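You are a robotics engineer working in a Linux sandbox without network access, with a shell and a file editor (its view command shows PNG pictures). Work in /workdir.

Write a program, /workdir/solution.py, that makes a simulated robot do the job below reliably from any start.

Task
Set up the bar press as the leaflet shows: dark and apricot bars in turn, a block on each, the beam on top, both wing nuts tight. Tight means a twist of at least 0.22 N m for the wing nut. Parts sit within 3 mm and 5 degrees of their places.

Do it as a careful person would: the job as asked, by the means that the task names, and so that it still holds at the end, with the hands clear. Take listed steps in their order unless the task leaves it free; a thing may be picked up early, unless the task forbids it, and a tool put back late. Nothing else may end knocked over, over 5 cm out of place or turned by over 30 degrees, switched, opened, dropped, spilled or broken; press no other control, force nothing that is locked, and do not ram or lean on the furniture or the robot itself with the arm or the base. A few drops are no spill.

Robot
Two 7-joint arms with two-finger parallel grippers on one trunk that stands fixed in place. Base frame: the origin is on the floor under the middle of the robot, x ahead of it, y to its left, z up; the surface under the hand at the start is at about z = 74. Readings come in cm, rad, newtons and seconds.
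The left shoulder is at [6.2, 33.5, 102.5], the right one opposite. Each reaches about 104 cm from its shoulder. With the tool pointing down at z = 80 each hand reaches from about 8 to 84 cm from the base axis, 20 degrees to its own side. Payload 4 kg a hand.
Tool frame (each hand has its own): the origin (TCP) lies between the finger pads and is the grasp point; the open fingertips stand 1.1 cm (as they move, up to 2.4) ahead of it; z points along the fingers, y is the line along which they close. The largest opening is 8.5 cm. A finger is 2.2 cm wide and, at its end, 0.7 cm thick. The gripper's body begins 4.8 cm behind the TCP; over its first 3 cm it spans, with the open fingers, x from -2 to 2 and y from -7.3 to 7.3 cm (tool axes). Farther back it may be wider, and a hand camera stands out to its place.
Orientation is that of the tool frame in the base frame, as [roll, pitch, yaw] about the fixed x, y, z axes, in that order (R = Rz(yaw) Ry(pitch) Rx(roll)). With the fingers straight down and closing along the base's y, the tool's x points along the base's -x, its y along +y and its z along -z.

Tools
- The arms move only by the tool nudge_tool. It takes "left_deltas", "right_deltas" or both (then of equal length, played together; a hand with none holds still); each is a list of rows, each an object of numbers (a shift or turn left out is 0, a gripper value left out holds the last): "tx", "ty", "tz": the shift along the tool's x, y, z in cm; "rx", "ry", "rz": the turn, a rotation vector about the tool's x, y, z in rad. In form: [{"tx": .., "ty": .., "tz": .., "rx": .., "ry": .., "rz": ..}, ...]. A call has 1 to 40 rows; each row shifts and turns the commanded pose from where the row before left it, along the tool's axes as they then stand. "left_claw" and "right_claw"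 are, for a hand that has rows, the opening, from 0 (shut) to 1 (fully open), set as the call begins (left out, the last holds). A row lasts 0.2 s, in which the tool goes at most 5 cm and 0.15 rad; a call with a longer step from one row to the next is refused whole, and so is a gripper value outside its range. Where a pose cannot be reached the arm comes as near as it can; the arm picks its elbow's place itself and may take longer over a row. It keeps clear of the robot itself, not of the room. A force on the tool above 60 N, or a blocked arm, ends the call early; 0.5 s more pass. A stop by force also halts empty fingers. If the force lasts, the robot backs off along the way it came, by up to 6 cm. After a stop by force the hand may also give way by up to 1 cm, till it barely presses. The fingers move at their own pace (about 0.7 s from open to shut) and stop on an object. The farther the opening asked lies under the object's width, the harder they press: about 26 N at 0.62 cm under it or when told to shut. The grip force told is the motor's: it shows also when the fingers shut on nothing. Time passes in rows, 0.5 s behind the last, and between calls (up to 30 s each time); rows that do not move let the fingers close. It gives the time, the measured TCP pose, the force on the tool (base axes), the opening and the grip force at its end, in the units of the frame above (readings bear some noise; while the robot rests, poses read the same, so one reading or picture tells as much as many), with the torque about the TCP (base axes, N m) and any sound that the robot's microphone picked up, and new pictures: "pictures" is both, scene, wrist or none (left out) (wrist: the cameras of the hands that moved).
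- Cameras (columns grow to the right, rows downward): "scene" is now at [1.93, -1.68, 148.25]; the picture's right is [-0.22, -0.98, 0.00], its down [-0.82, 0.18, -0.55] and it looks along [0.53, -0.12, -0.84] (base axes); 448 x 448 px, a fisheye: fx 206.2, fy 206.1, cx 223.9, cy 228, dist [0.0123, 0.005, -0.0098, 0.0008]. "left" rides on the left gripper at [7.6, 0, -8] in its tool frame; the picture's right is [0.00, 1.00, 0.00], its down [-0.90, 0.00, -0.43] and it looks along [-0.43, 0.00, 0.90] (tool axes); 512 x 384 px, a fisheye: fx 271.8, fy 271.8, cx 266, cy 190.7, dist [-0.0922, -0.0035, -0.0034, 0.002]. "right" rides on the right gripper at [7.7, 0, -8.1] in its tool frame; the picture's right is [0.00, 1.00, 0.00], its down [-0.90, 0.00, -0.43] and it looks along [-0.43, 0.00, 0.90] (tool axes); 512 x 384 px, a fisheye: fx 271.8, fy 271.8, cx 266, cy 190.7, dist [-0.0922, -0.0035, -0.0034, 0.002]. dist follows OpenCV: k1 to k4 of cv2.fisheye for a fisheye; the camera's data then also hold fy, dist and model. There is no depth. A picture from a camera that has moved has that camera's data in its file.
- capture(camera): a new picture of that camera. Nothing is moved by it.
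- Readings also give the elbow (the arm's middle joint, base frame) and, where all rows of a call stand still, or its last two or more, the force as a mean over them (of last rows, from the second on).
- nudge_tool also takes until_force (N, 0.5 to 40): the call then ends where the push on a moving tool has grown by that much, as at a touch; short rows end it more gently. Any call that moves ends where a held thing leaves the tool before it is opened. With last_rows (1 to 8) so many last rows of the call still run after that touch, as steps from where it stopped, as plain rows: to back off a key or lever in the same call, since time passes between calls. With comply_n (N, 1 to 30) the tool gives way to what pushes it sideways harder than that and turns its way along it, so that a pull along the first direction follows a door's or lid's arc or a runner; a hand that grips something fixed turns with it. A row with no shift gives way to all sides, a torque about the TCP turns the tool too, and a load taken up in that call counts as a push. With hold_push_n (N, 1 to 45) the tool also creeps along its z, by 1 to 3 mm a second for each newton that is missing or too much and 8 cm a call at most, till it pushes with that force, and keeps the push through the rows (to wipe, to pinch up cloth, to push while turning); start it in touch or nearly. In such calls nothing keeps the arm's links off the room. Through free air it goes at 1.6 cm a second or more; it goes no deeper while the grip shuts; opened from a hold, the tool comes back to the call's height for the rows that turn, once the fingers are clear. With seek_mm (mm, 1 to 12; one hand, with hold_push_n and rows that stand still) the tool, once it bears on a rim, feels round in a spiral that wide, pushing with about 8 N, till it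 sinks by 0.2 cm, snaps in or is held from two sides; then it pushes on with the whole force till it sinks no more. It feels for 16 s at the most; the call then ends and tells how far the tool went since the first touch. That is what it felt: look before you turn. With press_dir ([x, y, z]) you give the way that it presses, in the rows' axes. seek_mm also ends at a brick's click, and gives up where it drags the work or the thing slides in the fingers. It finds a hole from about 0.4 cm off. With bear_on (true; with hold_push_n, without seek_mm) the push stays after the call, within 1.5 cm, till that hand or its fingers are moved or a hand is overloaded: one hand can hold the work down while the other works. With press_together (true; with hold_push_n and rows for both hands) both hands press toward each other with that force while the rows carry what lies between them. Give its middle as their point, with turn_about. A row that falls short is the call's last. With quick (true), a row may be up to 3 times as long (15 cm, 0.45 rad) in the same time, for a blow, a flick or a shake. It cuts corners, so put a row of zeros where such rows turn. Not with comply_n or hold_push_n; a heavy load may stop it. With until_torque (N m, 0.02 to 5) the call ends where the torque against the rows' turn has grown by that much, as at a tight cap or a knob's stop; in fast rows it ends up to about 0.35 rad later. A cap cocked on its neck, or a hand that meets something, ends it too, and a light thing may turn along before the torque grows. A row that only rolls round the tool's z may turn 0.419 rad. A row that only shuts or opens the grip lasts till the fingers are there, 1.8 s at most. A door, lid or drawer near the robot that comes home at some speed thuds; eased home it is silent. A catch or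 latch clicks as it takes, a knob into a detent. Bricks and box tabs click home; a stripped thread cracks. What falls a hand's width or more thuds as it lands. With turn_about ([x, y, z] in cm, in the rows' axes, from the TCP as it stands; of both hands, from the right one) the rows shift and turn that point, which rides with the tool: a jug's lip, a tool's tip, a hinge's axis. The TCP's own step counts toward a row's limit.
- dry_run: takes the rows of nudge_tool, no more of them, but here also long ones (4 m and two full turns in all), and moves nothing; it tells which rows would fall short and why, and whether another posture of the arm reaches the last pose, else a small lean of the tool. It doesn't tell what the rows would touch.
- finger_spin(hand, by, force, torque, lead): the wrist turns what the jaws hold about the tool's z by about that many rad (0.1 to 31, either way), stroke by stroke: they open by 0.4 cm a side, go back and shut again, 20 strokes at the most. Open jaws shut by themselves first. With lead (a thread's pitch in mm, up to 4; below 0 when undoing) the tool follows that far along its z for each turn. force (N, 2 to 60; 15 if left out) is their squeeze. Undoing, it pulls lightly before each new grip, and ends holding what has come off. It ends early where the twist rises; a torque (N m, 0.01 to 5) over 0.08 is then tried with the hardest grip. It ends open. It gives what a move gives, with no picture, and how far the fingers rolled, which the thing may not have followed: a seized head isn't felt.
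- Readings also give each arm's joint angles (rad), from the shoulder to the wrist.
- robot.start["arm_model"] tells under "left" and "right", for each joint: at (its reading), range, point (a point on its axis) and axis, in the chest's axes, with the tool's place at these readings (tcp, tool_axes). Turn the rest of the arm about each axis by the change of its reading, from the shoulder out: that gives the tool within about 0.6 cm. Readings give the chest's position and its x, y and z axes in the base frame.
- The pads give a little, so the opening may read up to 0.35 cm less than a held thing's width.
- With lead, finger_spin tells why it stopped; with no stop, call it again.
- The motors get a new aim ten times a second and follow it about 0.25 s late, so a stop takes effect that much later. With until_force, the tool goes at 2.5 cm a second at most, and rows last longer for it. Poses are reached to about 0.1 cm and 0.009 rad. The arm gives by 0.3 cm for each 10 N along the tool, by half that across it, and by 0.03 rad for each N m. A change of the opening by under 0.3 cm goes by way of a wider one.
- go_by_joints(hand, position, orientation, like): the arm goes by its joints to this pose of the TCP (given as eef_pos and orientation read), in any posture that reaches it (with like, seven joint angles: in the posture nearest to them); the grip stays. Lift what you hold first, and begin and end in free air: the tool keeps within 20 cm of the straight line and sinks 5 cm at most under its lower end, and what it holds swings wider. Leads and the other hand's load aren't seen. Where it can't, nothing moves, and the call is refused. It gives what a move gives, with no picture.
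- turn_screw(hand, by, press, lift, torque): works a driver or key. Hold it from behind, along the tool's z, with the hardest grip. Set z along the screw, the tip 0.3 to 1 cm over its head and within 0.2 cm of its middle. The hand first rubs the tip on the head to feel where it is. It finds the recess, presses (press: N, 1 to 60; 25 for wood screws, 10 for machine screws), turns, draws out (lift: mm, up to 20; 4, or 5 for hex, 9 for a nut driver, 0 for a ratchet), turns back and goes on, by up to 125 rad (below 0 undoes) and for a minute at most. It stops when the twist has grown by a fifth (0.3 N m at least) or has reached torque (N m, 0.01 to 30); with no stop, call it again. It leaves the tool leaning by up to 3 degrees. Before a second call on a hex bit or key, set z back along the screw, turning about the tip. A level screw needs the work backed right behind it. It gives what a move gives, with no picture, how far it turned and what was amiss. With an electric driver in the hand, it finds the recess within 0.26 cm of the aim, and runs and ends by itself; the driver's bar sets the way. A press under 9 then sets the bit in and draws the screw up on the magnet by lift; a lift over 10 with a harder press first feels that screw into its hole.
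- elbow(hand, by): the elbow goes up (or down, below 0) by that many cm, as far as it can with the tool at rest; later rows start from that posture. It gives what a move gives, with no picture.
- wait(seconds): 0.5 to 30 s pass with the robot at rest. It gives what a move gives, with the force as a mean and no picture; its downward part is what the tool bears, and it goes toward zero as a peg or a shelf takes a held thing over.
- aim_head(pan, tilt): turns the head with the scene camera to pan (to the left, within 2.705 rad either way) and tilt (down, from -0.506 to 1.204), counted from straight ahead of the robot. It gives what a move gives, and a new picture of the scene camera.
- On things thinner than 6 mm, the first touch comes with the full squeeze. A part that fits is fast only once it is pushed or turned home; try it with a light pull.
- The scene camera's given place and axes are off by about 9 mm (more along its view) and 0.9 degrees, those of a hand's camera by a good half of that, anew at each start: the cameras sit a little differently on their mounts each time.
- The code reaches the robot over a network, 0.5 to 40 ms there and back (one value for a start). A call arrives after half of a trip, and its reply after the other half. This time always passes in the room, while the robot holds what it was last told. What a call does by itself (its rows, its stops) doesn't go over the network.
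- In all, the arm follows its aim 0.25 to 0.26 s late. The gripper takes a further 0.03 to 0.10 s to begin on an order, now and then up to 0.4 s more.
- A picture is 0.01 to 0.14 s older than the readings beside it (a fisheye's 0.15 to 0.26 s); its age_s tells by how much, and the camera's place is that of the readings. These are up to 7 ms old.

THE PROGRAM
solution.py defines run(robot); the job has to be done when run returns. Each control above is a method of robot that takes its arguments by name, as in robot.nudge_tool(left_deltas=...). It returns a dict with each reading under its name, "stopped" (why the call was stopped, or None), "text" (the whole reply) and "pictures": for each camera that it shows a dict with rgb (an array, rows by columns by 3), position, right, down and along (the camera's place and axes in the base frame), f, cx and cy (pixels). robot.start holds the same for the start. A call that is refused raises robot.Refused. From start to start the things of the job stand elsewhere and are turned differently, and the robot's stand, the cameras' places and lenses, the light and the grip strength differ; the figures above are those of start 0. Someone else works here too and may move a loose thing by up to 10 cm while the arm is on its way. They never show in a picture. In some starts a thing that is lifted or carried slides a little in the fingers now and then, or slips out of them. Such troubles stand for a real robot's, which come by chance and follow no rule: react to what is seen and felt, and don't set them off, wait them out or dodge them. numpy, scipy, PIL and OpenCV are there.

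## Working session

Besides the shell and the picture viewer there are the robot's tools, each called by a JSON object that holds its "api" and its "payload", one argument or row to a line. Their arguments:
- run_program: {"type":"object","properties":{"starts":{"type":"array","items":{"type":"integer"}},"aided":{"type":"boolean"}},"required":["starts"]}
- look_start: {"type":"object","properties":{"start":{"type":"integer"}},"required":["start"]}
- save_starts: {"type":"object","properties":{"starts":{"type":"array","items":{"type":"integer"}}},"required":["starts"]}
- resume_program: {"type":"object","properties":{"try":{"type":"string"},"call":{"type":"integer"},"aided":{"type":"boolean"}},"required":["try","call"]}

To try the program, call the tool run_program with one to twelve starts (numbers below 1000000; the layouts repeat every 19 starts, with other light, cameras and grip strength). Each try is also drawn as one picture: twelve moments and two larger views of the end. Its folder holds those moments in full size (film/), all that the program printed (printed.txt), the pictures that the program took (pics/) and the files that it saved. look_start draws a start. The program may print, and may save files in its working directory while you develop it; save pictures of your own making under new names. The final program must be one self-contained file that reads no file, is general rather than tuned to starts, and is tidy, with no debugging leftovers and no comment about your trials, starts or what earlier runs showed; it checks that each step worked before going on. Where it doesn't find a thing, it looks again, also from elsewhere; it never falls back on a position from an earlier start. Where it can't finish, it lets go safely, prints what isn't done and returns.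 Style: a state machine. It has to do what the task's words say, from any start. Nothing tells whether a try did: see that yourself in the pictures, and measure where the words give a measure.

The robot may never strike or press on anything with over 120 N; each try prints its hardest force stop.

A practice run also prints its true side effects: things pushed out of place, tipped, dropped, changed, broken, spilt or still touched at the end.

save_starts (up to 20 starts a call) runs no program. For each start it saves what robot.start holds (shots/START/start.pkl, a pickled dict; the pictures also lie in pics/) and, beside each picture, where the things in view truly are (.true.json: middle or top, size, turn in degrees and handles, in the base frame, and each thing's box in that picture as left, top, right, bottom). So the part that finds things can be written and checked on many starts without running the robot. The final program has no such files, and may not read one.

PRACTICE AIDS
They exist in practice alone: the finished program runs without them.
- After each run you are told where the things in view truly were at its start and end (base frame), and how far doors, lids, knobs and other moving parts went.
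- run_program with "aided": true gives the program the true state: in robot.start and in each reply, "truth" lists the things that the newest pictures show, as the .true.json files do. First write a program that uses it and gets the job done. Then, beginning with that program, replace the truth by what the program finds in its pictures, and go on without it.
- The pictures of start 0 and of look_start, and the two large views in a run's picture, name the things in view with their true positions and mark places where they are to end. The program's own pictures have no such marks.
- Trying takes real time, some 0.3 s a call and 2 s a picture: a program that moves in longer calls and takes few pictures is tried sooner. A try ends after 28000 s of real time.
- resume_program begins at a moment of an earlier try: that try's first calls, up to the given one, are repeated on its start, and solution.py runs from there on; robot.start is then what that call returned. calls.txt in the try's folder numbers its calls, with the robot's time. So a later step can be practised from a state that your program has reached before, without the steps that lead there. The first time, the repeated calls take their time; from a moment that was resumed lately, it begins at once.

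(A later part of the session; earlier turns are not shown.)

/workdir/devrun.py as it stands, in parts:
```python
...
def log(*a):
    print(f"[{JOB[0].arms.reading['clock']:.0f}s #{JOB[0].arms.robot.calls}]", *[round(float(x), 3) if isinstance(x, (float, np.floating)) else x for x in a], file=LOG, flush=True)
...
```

{"api": "run_program", "payload": {
  "starts": [19,28,31,27,44,32,22,29],
  "aided": true
}}

```text
start 19: the program ran to its end; ended at 2013 s after 1035 calls; force stops 0; side effects: none; picture: runs/031_start19/film.png
truly, at the start (base frame, cm): press base middle [61.8, -4.7, 80.6], turned -180.0 degrees; side wall middle [63.5, 20.7, 78.1], turned -92.0 degrees; side wall middle [68.3, 20.6, 78.1], turned -92.0 degrees; cross plate middle [43.0, 19.0, 77.6], turned -92.0 degrees; cross plate middle [46.4, 18.8, 77.6], turned -92.0 degrees; cross plate middle [49.8, 18.7, 77.6], turned -92.0 degrees; cross plate middle [53.2, 18.6, 77.6], turned -92.0 degrees; cross plate middle [56.6, 18.5, 77.6], turned -92.0 degrees; dark bar middle [48.9, -32.6, 76.4], turned -176.0 degrees; press block middle [55.7, -51.4, 75.6], turned 81.0 degrees; apricot bar middle [62.2, -38.8, 76.8], turned 17.0 degrees; press block middle [36.5, -9.5, 77.2], turned -180.0 degrees; dark bar middle [43.7, -21.8, 76.4], turned 96.0 degrees; press block middle [35.6, -23.1, 77.2], turned 178.0 degrees; apricot bar middle [73.4, -40.7, 75.7], turned 80.0 degrees; press block middle [40.4, -41.7, 77.2], turned 134.0 degrees
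truly, at the end (base frame, cm): press base middle [62.1, -5.3, 80.6], turned 176.0 degrees; side wall middle [62.4, -0.8, 78.9], turned -4.0 degrees; side wall middle [61.8, -9.8, 78.9], turned 176.0 degrees; cross plate middle [54.9, -4.9, 79.6], turned -94.0 degrees; cross plate middle [58.5, -5.1, 79.5], turned -94.0 degrees; press block middle [56.8, -5.0, 81.5], turned -4.0 degrees; press block middle [67.5, -5.6, 81.4], turned 176.0 degrees; press block middle [64.0, -5.5, 81.5], turned -4.0 degrees; press block middle [60.4, -5.3, 81.5], turned 176.0 degrees; press beam middle [62.1, -5.3, 84.1], turned -4.0 degrees; wing nut middle [51.3, -4.7, 86.2], turned 67.0 degrees; wing nut middle [72.9, -6.0, 86.0], turned -14.0 degrees; oblong platter middle [63.5, -31.8, 75.9], turned -92.0 degrees; plate holder middle [49.7, 18.7, 76.1], turned -92.0 degrees; wall holder middle [65.8, 20.6, 76.2], turned -93.0 degrees
Setback in press_home: the wall is not seated.
Setback in insert: the wall met the press too early.
Setback in pick: the block has slipped out of the fingers.
Setback in insert: the block met the press too early.
Setback in pick: the block has slipped out of the fingers.
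Setback in align: the right arm was stopped in row 7 (right hand): the held thing left the tool; the commanded pose is now the measured one.
Setback in pick: the block is not where it was.
Setback in start_nut: the nut seems to have shifted in the fingers.
The press is set up and both wing nuts are tight.

start 28: the program ran to its end; ended at 3481 s after 1735 calls; force stops 0; side effects: none; picture: runs/031_start28/film.png
truly, at the start (base frame, cm): press base middle [56.8, 1.0, 80.7], turned -90.0 degrees; side wall middle [61.4, 26.0, 78.1], turned -90.0 degrees; side wall middle [66.2, 26.0, 78.1], turned -90.0 degrees; cross plate middle [41.0, 23.5, 77.6], turned -90.0 degrees; cross plate middle [44.4, 23.5, 77.6], turned -90.0 degrees; cross plate middle [47.8, 23.5, 77.6], turned -90.0 degrees; cross plate middle [51.2, 23.5, 77.6], turned -90.0 degrees; cross plate middle [54.6, 23.5, 77.6], turned -90.0 degrees; dark bar middle [64.3, -27.5, 76.8], turned -17.0 degrees; press block middle [76.3, -8.2, 75.4], turned 179.0 degrees; apricot bar middle [73.7, -41.1, 75.0], turned -56.0 degrees; press block middle [72.8, -25.8, 75.8], turned -3.0 degrees; dark bar middle [56.9, -43.8, 75.7], turned -51.0 degrees; press block middle [48.3, -44.6, 76.5], turned 170.0 degrees; apricot bar middle [63.3, -34.9, 76.8], turned -90.0 degrees; press block middle [47.9, -27.1, 77.2], turned 52.0 degrees
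truly, at the end (base frame, cm): press base middle [57.3, 1.3, 80.7], turned -88.0 degrees; side wall middle [61.8, 1.5, 79.0], turned -88.0 degrees; side wall middle [52.8, 1.2, 79.0], turned 92.0 degrees; cross plate middle [57.1, 8.5, 79.6], turned -178.0 degrees; cross plate middle [57.5, -5.9, 79.6], turned -178.0 degrees; cross plate middle [57.2, 4.9, 79.6], turned 2.0 degrees; cross plate middle [57.2, 1.4, 79.6], turned -178.0 degrees; cross plate middle [57.4, -2.3, 79.6], turned 2.0 degrees; press block middle [57.6, -4.0, 81.6], turned 92.0 degrees; press block middle [57.3, 3.2, 81.6], turned 92.0 degrees; press block middle [57.3, -0.5, 81.6], turned -88.0 degrees; press block middle [57.2, 6.7, 81.6], turned 92.0 degrees; press beam middle [57.3, 1.3, 84.2], turned -88.0 degrees; wing nut middle [57.6, -9.5, 86.2], turned 84.0 degrees; wing nut middle [38.0, -43.9, 74.8], turned -1.0 degrees; plate holder middle [47.7, 23.5, 76.1], turned -90.0 degrees
ured one.
Setback in insert: the wall seems to have shifted in the fingers.
Setback in pick: the plate has slipped out of the fingers.
Setback in insert: the plate met the press too early.
Setback in inspect: the dark bar is not where it was.
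Setback in search: no dark bar is to be seen.
Setback in inspect: there is no way to take the dark bar.
Setback in inspect: there is no way to take the dark bar.
Setback in search: no dark bar is to be seen.
Setback in inspect: there is no way to take the dark bar.
Setback in search: no dark bar is to be seen.
Setback in inspect: the apricot bar is not where it was.
Setback in pick: the apricot bar is not between the fingers.
Setback in pick: the apricot bar is not between the fingers.
Setback in pick: the apricot bar is not between the fingers.
Setback in pick: the apricot bar is not between the fingers.
Setback in search: there is no way to take the apricot bar.
Setback in pick: the apricot bar is not between the fingers.
Setback in inspect: the apricot bar is not where it was.
Setback in search: no apricot bar is to be seen.
Setback in insert: the base is not where it was.
Setback in align: the right arm was stopped in row 7 (right hand): the held thing left the tool; the commanded pose is now the measured one.
Setback in pick: the block is not where it was.
Setback in align: the block met the press too early.
Setback in start_nut: the nut seems to have shifted in the fingers.
Setback in examine: the left arm was stopped in row 25 (left hand): the held thing left the tool; the commanded pose is now the measured one.
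Setback in start_nut: the nut seems to have shifted in the fingers.
Setback in resight: the right arm was stopped in row 31 (right hand): the held thing left the tool; the commanded pose is now the measured one.
Setback in search: there is no way to take the nut.
Setback in inspect: there is no way to take the nut.
Setback in search: there is no way to take the nut.
Setback in search: there is no way to take the nut.
Setback in search: there is no way to take the nut.
Setback in inspect: there is no way to take the nut.
Setback in search: there is no way to take the nut.
Setback in search: there is no way to take the nut.
Setback in search: there is no way to take the nut.
Setback in inspect: there is no way to take the nut.
Setback in search: there is no way to take the nut.
Setback in search: there is no way to take the nut.
Setback in recover: this takes too many tries.
Not done: 1 x nut not fitted.

start 31: the program ran to its end; ended at 1988 s after 1046 calls; force stops 0; side effects: none; picture: runs/031_start31/film.png
truly, at the start (base frame, cm): press base middle [51.3, 6.4, 80.6], turned 6.0 degrees; side wall middle [51.4, 26.0, 78.1], turned -90.0 degrees; side wall middle [56.2, 26.0, 78.1], turned -90.0 degrees; cross plate middle [31.0, 23.5, 77.6], turned -90.0 degrees; cross plate middle [34.4, 23.5, 77.6], turned -90.0 degrees; cross plate middle [37.8, 23.5, 77.6], turned -90.0 degrees; cross plate middle [41.2, 23.5, 77.6], turned -90.0 degrees; cross plate middle [44.6, 23.5, 77.6], turned -90.0 degrees; dark bar middle [49.7, -42.9, 75.0], turned 89.0 degrees; press block middle [41.5, -44.9, 75.8], turned 91.0 degrees; apricot bar middle [52.2, -21.4, 76.8], turned 141.0 degrees; press block middle [63.8, -29.1, 75.8], turned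 172.0 degrees; dark bar middle [59.3, -10.6, 76.4], turned -92.0 degrees; press block middle [41.4, -17.5, 77.2], turned -116.0 degrees; apricot bar middle [50.4, -7.7, 76.4], turned 4.0 degrees; press block middle [29.0, -29.8, 77.2], turned -159.0 degrees
truly, at the end (base frame, cm): press base middle [51.5, 6.2, 80.6], turned 5.0 degrees; side wall middle [51.2, 10.7, 78.9], turned 5.0 degrees; side wall middle [51.9, 1.7, 78.9], turned -175.0 degrees; cross plate middle [44.4, 5.7, 79.6], turned -85.0 degrees; cross plate middle [55.1, 6.4, 79.5], turned -85.0 degrees; cross plate middle [58.7, 6.8, 79.4], turned -85.0 degrees; cross plate middle [51.5, 6.2, 79.5], turned -85.0 degrees; cross plate middle [48.0, 5.9, 79.5], turned -85.0 degrees; press block middle [46.3, 5.8, 81.5], turned 5.0 degrees; press block middle [53.3, 6.4, 81.5], turned -175.0 degrees; press block middle [49.8, 6.0, 81.5], turned -175.0 degrees; press block middle [56.9, 6.6, 81.4], turned -175.0 degrees; press beam middle [51.6, 6.2, 84.1], turned 5.0 degrees; wing nut middle [40.8, 5.3, 86.2], turned -128.0 degrees; wing nut middle [56.9, -43.5, 74.9], turned 139.0 degrees; plate holder middle [37.7, 23.5, 76.1], turned -90.0 degrees
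Setback in pick: the dark bar has slipped out of the fingers.
Setback in pick: the nut is not where it was.
Setback in pick: the nut is not between the fingers.
Setback in pick: the nut is not between the fingers.
Setback in pick: the nut is not between the fingers.
Setback in search: there is no way to take the nut.
Setback in search: there is no way to take the nut.
Setback in search: there is no way to take the nut.
Setback in inspect: there is no way to take the nut.
Setback in search: there is no way to take the nut.
Setback in search: there is no way to take the nut.
Setback in search: there is no way to take the nut.
Setback in inspect: there is no way to take the nut.
Setback in search: there is no way to take the nut.
Setback in search: there is no way to take the nut.
Not done: 1 x nut not fitted.

start 27: the program ran to its end; ended at 1682 s after 905 calls; force stops 0; side effects: none; picture: runs/031_start27/film.png
truly, at the start (base frame, cm): press base middle [41.8, 6.0, 80.7], turned -90.0 degrees; side wall middle [46.4, 31.0, 78.1], turned -90.0 degrees; side wall middle [51.2, 31.0, 78.1], turned -90.0 degrees; cross plate middle [26.0, 28.5, 77.6], turned -90.0 degrees; cross plate middle [29.4, 28.5, 77.6], turned -90.0 degrees; cross plate middle [32.8, 28.5, 77.6], turned -90.0 degrees; cross plate middle [36.2, 28.5, 77.6], turned -90.0 degrees; cross plate middle [39.6, 28.5, 77.6], turned -90.0 degrees; dark bar middle [58.5, -21.4, 75.0], turned -160.0 degrees; press block middle [35.2, -10.1, 77.2], turned -85.0 degrees; apricot bar middle [54.4, 4.6, 76.4], turned 48.0 degrees; press block middle [37.7, -29.9, 77.2], turned 147.0 degrees; dark bar middle [48.3, -18.7, 76.8], turned -90.0 degrees; press block middle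 [26.8, -28.7, 77.2], turned -46.0 degrees; apricot bar middle [52.5, -39.6, 75.5], turned 93.0 degrees; press block middle [23.6, -12.5, 77.2], turned -5.0 degrees
truly, at the end (base frame, cm): press base middle [41.9, 6.1, 80.7], turned -91.0 degrees; side wall middle [46.4, 6.1, 79.0], turned -91.0 degrees; side wall middle [37.4, 6.2, 79.0], turned 89.0 degrees; cross plate middle [41.8, -1.1, 79.6], turned -1.0 degrees; cross plate middle [41.9, 6.1, 79.6], turned -1.0 degrees; cross plate middle [41.9, 2.5, 79.6], turned 179.0 degrees; cross plate middle [42.0, 9.7, 79.6], turned -1.0 degrees; cross plate middle [42.1, 13.3, 79.6], turned -1.0 degrees; press block middle [41.9, 4.3, 81.6], turned 89.0 degrees; press block middle [41.9, 0.8, 81.6], turned -91.0 degrees; press block middle [42.0, 11.5, 81.6], turned 89.0 degrees; press block middle [42.0, 7.9, 81.6], turned 89.0 degrees; press beam middle [42.0, 6.1, 84.2], turned -91.0 degrees; wing nut middle [41.8, -4.7, 86.2], turned -96.0 degrees; wing nut middle [42.1, 16.9, 86.2], turned -174.0 degrees; oblong platter middle [48.3, -21.5, 75.9], turned -90.0 degrees
Setback in insert: the wall does not go in.
Setback in examine: the left arm was stopped in row 26 (left hand): the held thing left the tool; the commanded pose is now the measured one.
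Setback in inspect: the right arm was stopped in row 16 (left hand): the arm was blocked (arm near the other arm); the commanded pose is now the measured one.
The press is set up and both wing nuts are tight.

start 44: the program ran to its end; ended at 1273 s after 574 calls; force stops 0; side effects: none; picture: runs/031_start44/film.png
truly, at the start (base frame, cm): press base middle [46.1, 2.6, 80.7], turned -91.0 degrees; side wall middle [51.1, 27.5, 78.1], turned -91.0 degrees; side wall middle [55.9, 27.5, 78.1], turned -91.0 degrees; cross plate middle [30.6, 25.3, 77.6], turned -91.0 degrees; cross plate middle [34.0, 25.3, 77.6], turned -91.0 degrees; cross plate middle [37.4, 25.2, 77.6], turned -91.0 degrees; cross plate middle [40.8, 25.2, 77.6], turned -91.0 degrees; cross plate middle [44.2, 25.1, 77.6], turned -91.0 degrees; dark bar middle [30.3, -31.3, 76.4], turned 105.0 degrees; press block middle [49.0, -45.0, 75.8], turned 54.0 degrees; apricot bar middle [58.2, -6.0, 76.4], turned 79.0 degrees; press block middle [31.5, -42.6, 75.8], turned -89.0 degrees; dark bar middle [54.2, -26.0, 76.8], turned 143.0 degrees; press block middle [41.2, -25.7, 77.2], turned 43.0 degrees; apricot bar middle [64.1, -31.9, 75.0], turned 64.0 degrees; press block middle [38.1, -16.4, 77.2], turned 127.0 degrees
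truly, at the end (base frame, cm): press base middle [46.1, 2.6, 80.7], turned -91.0 degrees; side wall middle [41.6, 2.7, 79.0], turned 89.0 degrees; side wall middle [50.7, 2.6, 79.0], turned -91.0 degrees; cross plate middle [30.5, 25.3, 77.6], turned -91.0 degrees; cross plate middle [41.4, 18.7, 75.5], turned 3.0 degrees; cross plate middle [37.3, 25.3, 77.6], turned -90.0 degrees; cross plate middle [46.1, 2.6, 79.6], turned 179.0 degrees; cross plate middle [44.1, 25.1, 77.6], turned -91.0 degrees; dark bar middle [30.3, -31.3, 76.4], turned 105.0 degrees; press block middle [49.0, -45.0, 75.8], turned 54.0 degrees; apricot bar middle [58.2, -6.0, 76.4], turned 79.0 degrees; press block middle [31.5, -42.6, 75.8], turned -89.0 degrees; dark bar middle [54.2, -26.0, 76.8], turned 143.0 degrees; press block middle [41.2, -25.7, 77.2], turned 43.0 degrees; apricot bar middle [64.1, -31.9, 75.0], turned 64.0 degrees; press block middle [38.1, -16.4, 77.2], turned 127.0 degrees
Setback in align: the wall has slipped out of the fingers.
Setback in align: the plate has slipped out of the fingers.
Setback in align: the plate has slipped out of the fingers.
Setback in search: there is no way to take the plate.
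Setback in search: there is no way to take the plate.
Setback in inspect: there is no way to take the plate.
Setback in search: there is no way to take the plate.
Setback in search: there is no way to take the plate.
Setback in search: there is no way to take the plate.
Setback in inspect: there is no way to take the plate.
Setback in search: there is no way to take the plate.
Setback in search: there is no way to take the plate.
Setback in search: there is no way to take the plate.
Setback in inspect: there is no way to take the plate.
Setback in search: there is no way to take the plate.
Setback in search: there is no way to take the plate.
Setback in search: this takes too many tries.
Not done: 1 x plate not fitted.

start 32: the program ran to its end; ended at 1268 s after 649 calls; force stops 0; side effects: none; picture: runs/031_start32/film.png
truly, at the start (base frame, cm): press base middle [56.8, 1.0, 80.7], turned -90.0 degrees; side wall middle [61.4, 26.0, 78.1], turned -90.0 degrees; side wall middle [66.2, 26.0, 78.1], turned -90.0 degrees; cross plate middle [41.0, 23.5, 77.6], turned -90.0 degrees; cross plate middle [44.4, 23.5, 77.6], turned -90.0 degrees; cross plate middle [47.8, 23.5, 77.6], turned -90.0 degrees; cross plate middle [51.2, 23.5, 77.6], turned -90.0 degrees; cross plate middle [54.6, 23.5, 77.6], turned -90.0 degrees; dark bar middle [74.8, -28.6, 75.0], turned 68.0 degrees; press block middle [51.8, -23.4, 77.2], turned -141.0 degrees; apricot bar middle [62.7, -26.1, 76.8], turned -113.0 degrees; press block middle [40.6, -17.4, 77.2], turned 163.0 degrees; dark bar middle [50.9, -33.5, 76.4], turned -113.0 degrees; press block middle [40.2, -32.7, 77.2], turned 77.0 degrees; apricot bar middle [67.3, -43.2, 75.9], turned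 -160.0 degrees; press block middle [54.1, -43.7, 75.8], turned -99.0 degrees
truly, at the end (base frame, cm): press base middle [56.8, 1.0, 80.7], turned -90.0 degrees; side wall middle [61.3, 1.0, 79.0], turned -90.0 degrees; side wall middle [52.3, 1.0, 79.0], turned 90.0 degrees; cross plate middle [56.9, 8.2, 79.6], turned -180.0 degrees; cross plate middle [56.8, 4.6, 79.6], turned 180.0 degrees; cross plate middle [56.7, -6.1, 79.6], turned 0.0 degrees; cross plate middle [56.9, 1.0, 79.6], turned 0.0 degrees; cross plate middle [56.7, -2.6, 79.6], turned 0.0 degrees; press block middle [56.8, 2.9, 81.6], turned -90.0 degrees; apricot bar middle [56.9, 2.9, 78.8], turned 90.0 degrees; press block middle [56.7, 6.4, 81.6], turned 90.0 degrees; dark bar middle [56.8, -0.8, 78.8], turned -88.0 degrees; press block middle [40.2, -32.7, 77.2], turned 77.0 degrees; apricot bar middle [56.8, -4.3, 78.8], turned -90.0 degrees; press block middle [54.1, -43.7, 75.8], turned -99.0 degrees; press beam middle [43.8, 1.0, 76.2], turned -90.0 degrees
Setback in align: the dark bar has slipped out of the fingers.
Setback in align: the apricot bar has slipped out of the fingers.
Setback in align: the dark bar has slipped out of the fingers.
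Setback in align: the apricot bar has slipped out of the fingers.
Setback in align: the block has slipped out of the fingers.
Setback in align: the block has slipped out of the fingers.
The press is set up and both wing nuts are tight.

start 22: the program ran to its end; ended at 1332 s after 764 calls; force stops 0; side effects: none; picture: runs/031_start22/film.png
truly, at the start (base frame, cm): press base middle [51.8, 6.0, 80.7], turned -90.0 degrees; side wall middle [56.4, 31.0, 78.1], turned -90.0 degrees; side wall middle [61.2, 31.0, 78.1], turned -90.0 degrees; cross plate middle [36.0, 28.5, 77.6], turned -90.0 degrees; cross plate middle [39.4, 28.5, 77.6], turned -90.0 degrees; cross plate middle [42.8, 28.5, 77.6], turned -90.0 degrees; cross plate middle [46.2, 28.5, 77.6], turned -90.0 degrees; cross plate middle [49.6, 28.5, 77.6], turned -90.0 degrees; dark bar middle [57.1, -22.5, 76.8], turned 145.0 degrees; press block middle [37.5, -13.0, 77.2], turned 155.0 degrees; apricot bar middle [69.1, -28.2, 75.5], turned 36.0 degrees; press block middle [30.5, -24.0, 77.2], turned -165.0 degrees; dark bar middle [41.3, -39.1, 75.7], turned -131.0 degrees; press block middle [45.9, -13.7, 77.2], turned 15.0 degrees; apricot bar middle [50.7, -39.5, 75.0], turned -56.0 degrees; press block middle [39.5, -30.4, 77.2], turned 116.0 degrees
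truly, at the end (base frame, cm): press base middle [51.7, 6.1, 80.7], turned -90.0 degrees; side wall middle [56.2, 6.2, 79.0], turned -90.0 degrees; side wall middle [47.2, 6.2, 79.0], turned 90.0 degrees; cross plate middle [51.7, 9.7, 79.6], turned 0.0 degrees; cross plate middle [51.8, 13.3, 79.6], turned 0.0 degrees; cross plate middle [51.7, -1.0, 79.6], turned 180.0 degrees; cross plate middle [51.7, 2.6, 79.6], turned 0.0 degrees; cross plate middle [51.8, 6.1, 79.6], turned 0.0 degrees; press block middle [51.6, 7.9, 81.6], turned -90.0 degrees; press block middle [51.7, 4.4, 81.6], turned -90.0 degrees; press block middle [51.8, 11.5, 81.6], turned 90.0 degrees; press block middle [51.6, 0.9, 81.6], turned 90.0 degrees; press beam middle [51.7, 6.2, 84.2], turned -90.0 degrees; wing nut middle [51.7, 16.9, 86.2], turned 113.0 degrees; wing nut middle [51.7, -4.7, 86.2], turned -123.0 degrees; plate holder middle [42.9, 28.5, 76.1], turned -90.0 degrees
The press is set up and both wing nuts are tight.

start 29: the program ran to its end; ended at 1832 s after 979 calls; force stops 0; side effects: pressed on wallx+ with the arm or base; picture: runs/031_start29/film.png
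truly, at the start (base frame, cm): press base middle [46.8, 5.5, 80.7], turned -89.0 degrees; side wall middle [50.9, 30.6, 78.1], turned -89.0 degrees; side wall middle [55.7, 30.7, 78.1], turned -89.0 degrees; cross plate middle [30.5, 27.7, 77.6], turned -89.0 degrees; cross plate middle [33.9, 27.8, 77.6], turned -89.0 degrees; cross plate middle [37.3, 27.8, 77.6], turned -89.0 degrees; cross plate middle [40.7, 27.9, 77.6], turned -89.0 degrees; cross plate middle [44.1, 28.0, 77.6], turned -89.0 degrees; dark bar middle [64.1, -16.0, 75.5], turned -151.0 degrees; press block middle [37.7, -12.6, 77.2], turned 93.0 degrees; apricot bar middle [54.0, -24.6, 76.8], turned -89.0 degrees; press block middle [42.7, -21.8, 77.2], turned -125.0 degrees; dark bar middle [61.3, 10.9, 76.1], turned -83.0 degrees; press block middle [29.6, -26.9, 77.2], turned 84.0 degrees; apricot bar middle [51.8, -39.0, 75.8], turned 33.0 degrees; press block middle [41.7, -31.1, 77.2], turned -89.0 degrees
truly, at the end (base frame, cm): press base middle [46.8, 5.5, 80.7], turned -89.0 degrees; side wall middle [42.3, 5.4, 79.0], turned 91.0 degrees; side wall middle [51.3, 5.5, 79.0], turned -89.0 degrees; cross plate middle [46.8, 1.9, 79.6], turned -179.0 degrees; cross plate middle [46.7, 5.5, 79.6], turned 1.0 degrees; cross plate middle [46.7, 9.1, 79.6], turned 1.0 degrees; cross plate middle [46.7, 12.7, 79.6], turned 1.0 degrees; cross plate middle [46.9, -1.7, 79.6], turned -179.0 degrees; press block middle [46.6, 10.8, 81.6], turned -89.0 degrees; press block middle [46.7, 7.2, 81.6], turned -89.0 degrees; press block middle [46.8, 3.7, 81.6], turned -89.0 degrees; press block middle [46.8, 0.2, 81.6], turned -89.0 degrees; press beam middle [46.7, 5.5, 84.2], turned -89.0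 degrees; wing nut middle [47.0, -5.3, 86.2], turned -119.0 degrees; wing nut middle [46.5, 16.3, 86.2], turned -112.0 degrees; plate holder middle [37.3, 27.8, 76.1], turned -89.0 degrees
Setback in inspect: the left arm did not get where it should.
Setback in search: the left arm was stopped in row 19 (left hand): the arm was blocked (upper arm on something outside); the commanded pose is now the measured one.
Setback in search: the left arm was stopped in row 4 (left hand): the arm was blocked (upper arm on something outside); the commanded pose is now the measured one.
Setback in restock: the left arm was stopped in row 4 (left hand): the arm was blocked (upper arm on something outside); the commanded pose is now the measured one.
Setback in search: the left arm was stopped in row 4 (left hand): the arm was blocked (upper arm on something outside); the commanded pose is now the measured one.
Setback in search: the left arm was stopped in row 2 (left hand): the arm was blocked (upper arm on something outside); the commanded pose is now the measured one.
Setback in search: the left arm was stopped in row 2 (left hand): the arm was blocked (upper arm on something outside); the commanded pose is now the measured one.
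Setback in restock: the left arm was stopped in row 1 (left hand): the arm was blocked (upper arm on something outside); the commanded pose is now the measured one.
Setback in search: the left arm was stopped in row 3 (left hand): the arm was blocked (upper arm on something outside); the commanded pose is now the measured one.
Setback in pick: the block is not where it was.
Setback in pick: the nut is not between the fingers.
Setback in pick: the nut is not between the fingers.
Setback in pick: the nut is not between the fingers.
Setback in inspect: the nut is not where it was.
The press is set up and both wing nuts are tight.
```

```bash
cd /workdir; cat > L.sh <<'E'
#!/bin/bash
# L.sh dir from to  : log lines between call numbers
awk -v a=${2:-0} -v b=${3:-99999} '{match($0,/#[0-9]+/); n=substr($0,RSTART+1,RLENGTH-1)+0; if(n>=a&&n<=b) print}' runs/$1/log.txt | sed 's/np.float64//g; s/  */ /g' | cut -c1-${4:-200}
E
chmod +x L.sh; for s in 19 28 31 27 29; do echo == $s; grep -n "SETBACK\|untwist" runs/031_start$s/log.txt | cut -c1-110 | head -36; done
```

```text
== 19
28:[159s #70] SETBACK press_home the wall is not seated
57:[306s #144] SETBACK insert the wall met the press too early
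210:[913s #509] SETBACK pick the block has slipped out of the fingers
225:[1008s #550] SETBACK insert the block met the press too early
248:[1118s #615] SETBACK pick the block has slipped out of the fingers
257:[1184s #645] SETBACK align the right arm was stopped in row 7 (right hand): the held thing left the tool; 
285:[1350s #726] SETBACK pick the block is not where it was
354:[1739s #917] untwist [ 0.56  0.73  1.65  2.04 -0.77  1.28  0.88]
362:[1797s #948] SETBACK start_nut the nut seems to have shifted in the fingers
== 28
20:[137s #55] SETBACK align the left arm was stopped in row 7 (left hand): the held thing left the tool; the c
45:[282s #125] SETBACK insert the wall seems to have shifted in the fingers
67:[385s #181] SETBACK pick the plate has slipped out of the fingers
94:[510s #246] SETBACK insert the plate met the press too early
179:[853s #459] SETBACK inspect the dark bar is not where it was
183:[881s #480] SETBACK search no dark bar is to be seen
195:[955s #512] SETBACK inspect there is no way to take the dark bar
209:[1033s #544] SETBACK inspect there is no way to take the dark bar
213:[1088s #565] SETBACK search no dark bar is to be seen
226:[1168s #598] SETBACK inspect there is no way to take the dark bar
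230:[1215s #620] SETBACK search no dark bar is to be seen
255:[1348s #683] SETBACK inspect the apricot bar is not where it was
263:[1420s #711] SETBACK pick the apricot bar is not between the fingers
271:[1498s #741] SETBACK pick the apricot bar is not between the fingers
287:[1571s #778] SETBACK pick the apricot bar is not between the fingers
295:[1647s #807] SETBACK pick the apricot bar is not between the fingers
299:[1674s #828] SETBACK search there is no way to take the apricot bar
307:[1784s #860] SETBACK pick the apricot bar is not between the fingers
319:[1827s #892] SETBACK inspect the apricot bar is not where it was
323:[1855s #913] SETBACK search no apricot bar is to be seen
341:[1953s #958] SETBACK insert the base is not where it was
374:[2096s #1042] SETBACK align the right arm was stopped in row 7 (right hand): the held thing left the tool;
414:[2299s #1145] SETBACK pick the block is not where it was
433:[2470s #1214] SETBACK align the block met the press too early
468:[2630s #1307] SETBACK start_nut the nut seems to have shifted in the fingers
474:[2666s #1321] SETBACK examine the left arm was stopped in row 25 (left hand): the held thing left the tool
509:[2905s #1420] untwist [ 0.54  0.52  1.41  2.03 -0.58  1.1   0.65]
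517:[2948s #1444] SETBACK start_nut the nut seems to have shifted in the fingers
521:[2958s #1447] SETBACK resight the right arm was stopped in row 31 (right hand): the held thing left the to
526:[2984s #1467] SETBACK search there is no way to take the nut
538:[3038s #1499] SETBACK inspect there is no way to take the nut
542:[3065s #1520] SETBACK search there is no way to take the nut
546:[3107s #1541] SETBACK search there is no way to take the nut
550:[3149s #1562] SETBACK search there is no way to take the nut
562:[3202s #1594] SETBACK inspect there is no way to take the nut
566:[3229s #1615] SETBACK search there is no way to take the nut
== 31
139:[583s #342] SETBACK pick the dark bar has slipped out of the fingers
272:[1220s #690] untwist [ 0.53  0.93  1.83  2.04 -0.89  1.48  1.06]
276:[1253s #704] SETBACK pick the nut is not where it was
284:[1316s #736] SETBACK pick the nut is not between the fingers
292:[1391s #768] SETBACK pick the nut is not between the fingers
308:[1454s #810] SETBACK pick the nut is not between the fingers
312:[1486s #831] SETBACK search there is no way to take the nut
316:[1547s #852] SETBACK search there is no way to take the nut
320:[1608s #873] SETBACK search there is no way to take the nut
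332:[1675s #905] SETBACK inspect there is no way to take the nut
336:[1706s #926] SETBACK search there is no way to take the nut
340:[1754s #947] SETBACK search there is no way to take the nut
344:[1807s #968] SETBACK search there is no way to take the nut
356:[1874s #1000] SETBACK inspect there is no way to take the nut
360:[1904s #1021] SETBACK search there is no way to take the nut
364:[1960s #1042] SETBACK search there is no way to take the nut
== 27
58:[260s #156] SETBACK insert the wall does not go in
63:[296s #170] SETBACK examine the left arm was stopped in row 26 (left hand): the held thing left the tool; t
108:[516s #285] SETBACK inspect the right arm was stopped in row 16 (left hand): the arm was blocked (arm near
315:[1497s #818] untwist [ 0.57  0.67  1.58  2.03 -0.72  1.22  0.81]
== 29
196:[839s #483] SETBACK inspect the left arm did not get where it should
199:[851s #487] SETBACK search the left arm was stopped in row 19 (left hand): the arm was blocked (upper arm 
202:[856s #491] SETBACK search the left arm was stopped in row 4 (left hand): the arm was blocked (upper arm o
205:[862s #495] SETBACK restock the left arm was stopped in row 4 (left hand): the arm was blocked (upper arm 
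208:[868s #499] SETBACK search the left arm was stopped in row 4 (left hand): the arm was blocked (upper arm o
211:[873s #503] SETBACK search the left arm was stopped in row 2 (left hand): the arm was blocked (upper arm o
214:[880s #507] SETBACK search the left arm was stopped in row 2 (left hand): the arm was blocked (upper arm o
217:[884s #511] SETBACK restock the left arm was stopped in row 1 (left hand): the arm was blocked (upper arm 
220:[888s #515] untwist [-1.37  0.89 -1.67  1.98  0.93  1.4  -1.08]
221:[890s #516] SETBACK search the left arm was stopped in row 3 (left hand): the arm was blocked (upper arm o
224:[894s #520] untwist [-1.38  0.86 -1.62  1.98  0.89  1.35 -1.04]
243:[1026s #581] SETBACK pick the block is not where it was
302:[1337s #738] untwist [ 0.56  0.72  1.64  2.03 -0.76  1.28  0.87]
308:[1375s #758] SETBACK pick the nut is not between the fingers
316:[1440s #788] SETBACK pick the nut is not between the fingers
324:[1513s #822] SETBACK pick the nut is not between the fingers
336:[1554s #854] SETBACK inspect the nut is not where it was
381:[1824s #977] untwist [ 0.54  0.88  1.78  2.03 -0.86  1.43  1.01]
```

```bash
cd /workdir; ./L.sh 031_start19 45 175 170
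```

```text
[116s #45] inspect wall left [0.63 0.66] moved by [ 0.05 -0.06 0. ]
[116s #45] slots [-1.5, 16.4]
[116s #45] plan fit left 1.0 0.01 at [63.47 20.72 78.1 ] tilt 0.0 grip [ 0. -0. 5.02] [-0. 0. -1.]
[126s #49] hover 0.874 [-0.04 -0.05 0. ] True
[130s #51] at grip [0.06 0.17 0.05] [-0.4 -0.6 0.2] 
[131s #52] closed [0.06 0.17 0.07] [ 0. -0.6 -0.4] 0.99 26.2
[143s #58] load 0.671 [ 0.02 0.37 -0. ] [0. 0.02 2.41]
[143s #58] base 0.873 [-0.08 -0.4 -0. ] -1.329
[146s #61] settled (0, 0) [-2.87 0.07 16.98] [-0. 51. -1.] [ 0.5 0.1 -0.2] False 0.99
[147s #62] entered [-3.39 0.37 9.08] [-0. 51. -1.] [ 0.21 -0.4 -1.2 ] False 0.99
[149s #63] slid [1.61 0.16 9.42] [ 0. 49. -1.] [-0.79 -0.1 -1.01] True 0.99
[151s #64] level [0.51 0.41 7.42] [ 1. 13. 4.] [ 0.98 -0.5 2.31] False 0.99
[153s #65] seated [0.59 0.31 3.92] [ 1. 14. 2.] [-0.4 0.3 0.6] True 0.99
[159s #70] pressed 0.366
[159s #70] SETBACK press_home the wall is not seated
[159s #70] > recover
[162s #72] > search
[191s #91] locate wall 2 [(0, 1.43, 0.78, 2.15, [61.7, -0.2, 79.5]), (2, -0.09, 0.35, 1.87, [61.7, -0.1, 79.6]), (3, -0.16, 0.3, 1.8, [61.7, -0.1, 79.6])]
[191s #91] slots [35.1, -3.3]
[191s #91] plan fit right 1.0 0.086 at [61.73 -0.19 79.53] tilt 4.058 grip [ 0. -0. 5.02] [-0. 0. -1.]
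[228s #95] hover 0.866 [0.04 0.06 0. ] True
[232s #97] at grip [-0.02 0.1 -0.1 ] [-0.6 0.2 -0.2] 
[232s #98] closed [-0.02 0.11 -0.11] [-0.2 0.6 0.2] 1.02 25.9
[241s #104] load 0.662 [ 0.05 -0.09 0.01] [-0. 0.04 -0.15]
[241s #104] base 0.807 [-0.04 0.38 -0. ] 2.623
[244s #107] settled (0, 0) [-2.98 -0.08 16.07] [ 3. 46. -1.] [-0.4 0.2 0.4] False 1.02
[246s #108] entered [-3.5 0.15 8.07] [-4. 48. -0.] [ 1.01 0.79 -0.89] False 1.02
[248s #109] slid [1.41 0.42 7.91] [-4. 46. -0.] [-0.39 0. -0.9 ] True 1.02
[250s #110] level [1.1 0.7 4.15] [ 5. 8. -2.] [ 0.2 -0.2 0.1] False 1.02
[251s #111] seated [1.4 0.8 0.24] [ 3. -1. -2.] [-1.14 -0.99 3.79] False 1.02
[258s #116] pressed -0.185
[271s #124] inspect wall left [0.5 0.52] moved by [-0.23 -0.09 0. ]
[271s #124] slots [-1.4, 10.6]
[271s #124] plan fit left 1.0 0.262 at [68.04 20.45 78.1 ] tilt 0.0 grip [0.21 0. 5.01] [-0.12 0. -0.99]
[278s #125] elbow [ 0.54 0.99 0.77 0.89 -0.5 1.44 -1.51]
[284s #129] hover 0.814 [ 0.07 -0. 0. ] True
[287s #131] at grip [0.08 0.01 0.11] [ 0.3 -0.4 0.8] 
[288s #132] closed [ 0.08 -0.01 0.13] [-0.3 -0.5 1.1] 0.99 25.9
[300s #138] load 0.541 [0.01 0.11 0.01] [-0. -0.02 0.96]
[300s #138] base 0.762 [0.17 0.12 0. ] -0.076
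[300s #138] wall [1.69 0.57 0.02] 0.472
[305s #143] settled (0, 0) [-2.84 -0.26 16.91] [-6. 54. -0.] [0.99 0.19 0.81] False 0.99
[306s #144] entered [-2.84 -0.26 16.61] [-6. 54. -0.] [ 1.29 -0.21 0.91] True 0.99
[306s #144] SETBACK insert the wall met the press too early
[306s #144] > recover
[309s #146] > resight
[330s #156] resight [(0.8729874776386404), (0.8561151079136691)] [array([ 0.13, -0.01, 0. ]), array([ 0.03, -0.01, 0. ])]
[330s #156] > examine
[354s #167] examined 3 0.664 [ 0.02 -0. 1.13] [-0. 0. -0.]
[354s #167] slots [17.6, -0.8]
[354s #167] plan fit left 1.0 0.121 at [41.94 -2.7 93.36] tilt 46.166 grip [ 0.28 -0.01 6.01] [-0.12 0. -0.99]
[371s #172] load 0.831 [-0.01 0.22 -0.01] [-0. -0.03 3.11]
[371s #172] base 0.886 [-0.32 -0.2 -0. ] 0.235
[371s #172] wall [0.71 0.05 0.01] 3.529
```

```bash
cd /workdir; ./L.sh 031_start19 495 760 190 | grep -v "  wall \| wall \[\|> recover\|at grip\| base [01]"; ./L.sh 031_start19 917 975 190
```

```text
[899s #501] inspect block left [0.71 0.74] moved by [-0.03 0.01 0. ]
[899s #501] plan fit left 1.6 0.185 at [ 35.54 -23.11 77.2 ] tilt 0.0 grip [-0. 0. 4.36] [ 0. 0. -1.]
[906s #505] hover 0.788 [0.02 0.08 0. ] True
[911s #508] closed [-0.05 -0.02 0.01] [-0.8 -0.9 -0.4] 1.59 25.8
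[913s #509] SETBACK pick the block has slipped out of the fingers
[914s #510] lost at [ 35.53 -23.13 80.83]
[916s #511] > search
[944s #530] locate block 1 [(3, 1.58, 0.8, 2.6, [35.1, -23.2, 77.3]), (4, 1.57, 0.79, 2.59, [35.1, -23.2, 77.3]), (8, 1.57, 0.8, 2.57, [35.1, -23.2, 77.3])]
[944s #530] plan fit left 1.6 0.2 at [ 35.08 -23.17 77.27] tilt 0.874 grip [ 0. -0. 4.36] [-0. 0. -1.]
[984s #535] hover 0.759 [-0.02 0.09 0. ] True
[988s #538] closed [ 0.14 0.04 -0. ] [ 1.3 -0.7 0.2] 1.61 25.6
[1001s #544] load 0.457 [0.04 0.2 0.01] [0. 0.11 0.94]
[1006s #549] settled (0, 0) [ 0.23 1.22 18.01] [-0. -4. 2.] [-0.22 0.3 1.7 ] False 1.61
[1008s #550] entered [ 0.09 1.5 17.81] [ 4. -3. 2.] [-0.21 0.9 0.9 ] True 1.61
[1008s #550] SETBACK insert the block met the press too early
[1010s #552] > resight
[1031s #562] resight [(0.8132530120481928), (0.7880597014925373)] [array([-0.02, -0.06, 0. ]), array([-0.11, -0.05, 0. ])]
[1031s #562] > examine
[1055s #573] examined 3 0.759 [-0. -0. 0.39] [ 0. 0. -0.]
[1055s #573] plan fit left 1.6 0.188 at [42.27 -2.21 93.81] tilt 45.584 grip [0.14 0.02 4.75] [-0. -0. -1.]
[1065s #578] load 0.677 [-0.07 0.28 -0.02] [-0. -0.23 1.16]
[1072s #585] settled (0, 0) [ 0.17 -0.89 16.95] [2. 4. 1.] [-0.59 -0.5 -1.11] False 1.61
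[1074s #586] entered [ 0.79 -1.18 14.96] [-0. 2. 1.] [ 0.1 -0.3 0.1] True 1.61
[1080s #592] settled (0.06, 0) [ 0.91 0.12 17.66] [-0. 1. -1.] [ 0.81 -0.9 -0.89] False 1.61
[1081s #593] entered [0.49 0.82 9.75] [-0. 1. -1.] [-0.09 -0. -0.7 ] False 1.61
[1083s #594] seated [ 1.37 -0.23 0.37] [-5. -3. 1.] [0.67 0.8 3.31] False 1.61
[1089s #598] pressed -0.133
[1099s #601] elbow [ 0.18 0.51 0.71 1.79 -0.39 0.99 -1.68]
[1104s #607] inspect block right [0.94 0.97] moved by [0.06 0.03 0. ]
[1104s #607] plan fit right 1.6 0.272 at [ 40.47 -41.66 77.2 ] tilt 0.0 grip [-0. 0. 4.36] [ 0. 0. -1.]
[1111s #611] hover 0.794 [0.03 0.02 0. ] True
[1116s #614] closed [-0.07 -0.04 -0.11] [ 0.1 -0.3 0.9] 1.62 25.9
[1118s #615] SETBACK pick the block has slipped out of the fingers
[1119s #616] lost at [ 40.47 -41.74 80.59]
[1121s #618] > search
[1147s #636] locate block 1 [(1, 1.71, 0.81, 2.98, [40.3, -41.6, 77.3]), (3, 1.7, 0.81, 2.98, [40.3, -41.6, 77.3]), (6, 1.7, 0.81, 2.98, [40.3, -41.6, 77.3])]
[1147s #636] plan fit right 1.6 0.277 at [ 40.34 -41.6 77.28] tilt 0.375 grip [ 0. -0. 4.36] [-0. 0. -1.]
[1176s #640] hover 0.743 [0.08 0.04 0. ] True
[1180s #643] closed [-0.04 -0.05 0. ] [0.2 0.2 0. ] 1.63 26.5
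[1184s #645] SETBACK align the right arm was stopped in row 7 (right hand): the held thing left the tool; the commanded pose is now the measured one
[1185s #646] lost at [ 41.72 -39.44 89.19]
[1187s #647] > search
[1212s #665] locate block 1 [(1, 1.52, 0.75, 2.54, [35.7, -37.1, 76.9]), (3, 1.51, 0.75, 2.54, [35.7, -37.1, 76.9]), (2, 1.51, 0.75, 2.53, [35.7, -37.1, 76.9])]
[1212s #665] plan set down left 5.1 5.405 at [ 35.73 -37.11 76.87] tilt 109.662 grip [0. 1.88 3.59] [-0. -0.94 -0.34]
[1247s #670] hover 0.839 [ 0.13 -0.1 0. ] True
[1252s #673] closed [-0.01 -0.01 0. ] [ 1. 0. -0.4] 5.18 25.7
[1254s #674] > set_down
[1261s #675] elbow [-0.41 1.31 -1.05 1.08 -0.16 1.47 1.86]
[1271s #678] set down [0.01 0.02 0.05] [53.87 8.01 75.4 ] 1.0
[1284s #686] inspect block left [0.78 0.82] moved by [-0.07 -0.07 0. ]
[1284s #686] plan fit left 1.6 0.01 at [53.8 7.95 77.2 ] tilt 0.0 grip [-0. 0. 4.36] [ 0. 0. -1.]
[1292s #690] hover 0.835 [-0.07 0.02 0. ] True
[1296s #693] closed [ 0.1 0.07 -0.11] [-0.5 -0.5 0.4] 1.58 25.8
[1306s #699] load 0.656 [-0.01 0.33 -0.01] [ 0. -0.02 1.13]
[1313s #706] settled (0, 0) [ 0.2 -0.26 18.15] [4. 2. 2.] [ 0.1 -0.6 -0.1] False 1.58
[1314s #707] entered [0.74 0.53 9.86] [6. 3. 2.] [ 0.7 0.5 -0.19] False 1.58
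[1316s #708] seated [ 0.93 -0.8 -0.75] [1. 1. 2.] [0.07 0.6 3.3 ] False 1.58
[1322s #712] pressed -0.132
[1337s #722] inspect block right [0.65 0.69] moved by [-0.04 0.11 0. ]
[1337s #722] plan set down right 5.1 2.82 at [ 55.6 -51.32 75.55] tilt 90.0 grip [-0. -1.23 3.93] [ 0. 0.77 -0.64]
[1350s #726] hover 0.575 [0.28 0.51 0. ] True
[1350s #726] SETBACK pick the block is not where it was
[1353s #729] > search
[1378s #747] locate block 1 [(0, 1.7, 0.8, 2.99, [55.6, -51.3, 75.6]), (10, 1.7, 0.81, 2.97, [55.6, -51.3, 75.6]), (5, 1.7, 0.81, 2.97, [55.6, -51.3, 75.6])]
[1378s #747] plan set down right 5.1 2.904 at [ 55.65 -51.34 75.64] tilt 90.658 grip [-0. -1.03 4.13] [ 0. 0.64 -0.77]
[1414s #751] hover 0.713 [-0.01 -0.22 0. ] True
[1419s #754] closed [ 0.04 -0.12 0.03] [ 0. -0.1 0.4] 5.2 25.8
[1421s #755] > set_down
[1434s #758] set down [ 0.03 -0.04 0.05] [ 40.66 -24.52 75.4 ] 1.0
[1739s #917] untwist [ 0.56 0.73 1.65 2.04 -0.77 1.28 0.88]
[1759s #927] inspect nut right [0.66 0.68] moved by [ 0.13 -0.01 0. ]
[1759s #927] plan fit right 1.75 0.646 at [ 51.75 -15.82 76.48] tilt 0.0 grip [-0. 0. 2.71] [ 0. 0. -1.]
[1774s #931] hover 0.691 [-0.19 0.13 0. ] True
[1786s #941] at grip [ 0.03 -0.03 0. ] [ 0.3 -0.3 -0.4] 
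[1787s #942] closed [-0.02 -0.14 -0.03] [ 0.1 -0.5 0.7] 1.83 26.6
[1793s #945] > start_nut
[1797s #948] load 0.194 [0. 0.43 0. ] [ 0. -0. -0.71]
[1797s #948] SETBACK start_nut the nut seems to have shifted in the fingers
[1797s #948] > recover
[1800s #950] > resight
[1821s #960] resight [(0.9063291139240506), (0.9010152284263959)] [array([-0.02, -0.21, 0. ]), array([-0.1, -0.2, 0. ])]
[1821s #960] > examine
[1847s #971] examined 3 0.718 [-0.12 -0. -0.01] [ 0. 0. -0.]
[1847s #971] plan fit right 1.75 0.392 at [42.25 1.29 94.84] tilt 45.871 grip [-0.1 0. 2.73] [ 0. 0. -1.]
[1857s #973] > start_nut
```

```bash
cd /workdir; for d in runs/028_start* runs/030_start24 runs/031_start*; do echo -n "$d: "; grep -A1 "> start_nut" $d/log.txt | grep " load " | awk '{printf "%s ",$4}'; echo; done; ./L.sh 031_start28 45 135 190 | grep -v "  wall \| wall \[\|> recover\|at grip\| base [01]" | head -40
```

```text
runs/028_start11: 
runs/028_start13: 
runs/028_start15: 
runs/028_start17: 
runs/028_start2: 
runs/028_start5: 
runs/030_start24: 0.566 
runs/031_start19: 0.537 0.194 0.274 
runs/031_start22: 0.632 0.475 
runs/031_start27: 0.656 0.413 
runs/031_start28: 0.238 0.61 0.319 
runs/031_start29: 0.616 0.504 
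runs/031_start31: 0.402 
runs/031_start32: 
runs/031_start44: 
[110s #45] inspect wall left [0.65 0.68] moved by [0.01 0.05 0. ]
[110s #45] slots [-0.9, 9.4]
[110s #45] plan fit left 1.0 0.002 at [66.2 25.98 78.1 ] tilt 0.0 grip [-0. 0. 5.02] [ 0. 0. -1.]
[121s #49] hover 0.841 [ 0.02 -0.01 0. ] True
[126s #52] closed [-0.04 -0.04 -0.07] [-0.5 0.6 0.6] 1.0 38.7
[137s #55] SETBACK align the left arm was stopped in row 7 (left hand): the held thing left the tool; the commanded pose is now the measured one
[138s #56] lost at [52.19 0.84 83.93]
[140s #57] > search
[165s #75] locate wall 2 [(7, 1.37, 0.78, 1.98, [52.3, 0.9, 79.5]), (4, 1.37, 0.78, 1.98, [52.3, 0.9, 79.5]), (0, 1.35, 0.78, 1.92, [52.3, 0.9, 79.5])]
[165s #75] slots [36.0, -2.5]
[165s #75] plan fit right 1.0 0.065 at [52.29 0.94 79.5 ] tilt 3.415 grip [-0. 0. 5.02] [ 0. 0. -1.]
[208s #80] hover 0.902 [ 0.02 -0.08 0. ] True
[213s #83] closed [-0.03 0.03 0.01] [ 1.3 -0.5 0.2] 1.01 38.3
[221s #89] load 0.716 [ 0. -0.28 0. ] [0. 0.01 0.11]
[228s #95] settled (0, 0) [-2.84 -0.6 16.18] [ 0. 48. -1.] [-0.1 -0.8 -1.3] False 1.01
[229s #96] entered [-1.45 -0.59 8.48] [ 0. 48. 1.] [-0.3 0. -0.9] False 1.01
[231s #97] slid [ 0.15 -0.39 8.18] [ 0. 50. 1.] [-0.3 0.3 -0.9] True 1.01
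[233s #98] level [-0.15 -0.58 5.31] [-4. 2. 1.] [ 0.8 2.4 -0.1] False 1.01
[234s #99] seated [-1. -0.47 -0.09] [-6. 5. 1.] [-0.2 1.2 0.3] True 1.01
[241s #104] pressed -0.058
[255s #112] inspect wall left [0.65] moved by [-0. -0.01 0. ]
[255s #112] slots [-0.9, 10.1]
[255s #112] plan fit left 1.0 0.002 at [61.38 25.99 78.1 ] tilt 0.0 grip [-0. 0. 5.02] [ 0. 0. -1.]
[267s #116] hover 0.885 [ 0.02 -0.02 0. ] True
[271s #119] closed [ 0.07 -0. 0.15] [ 0.4 -0.8 1.2] 0.98 38.5
[282s #125] load 0.31 [-0.01 -0.02 -0. ] [ 0. -0.02 2.53]
[282s #125] SETBACK insert the wall seems to have shifted in the fingers
[284s #127] > resight
```

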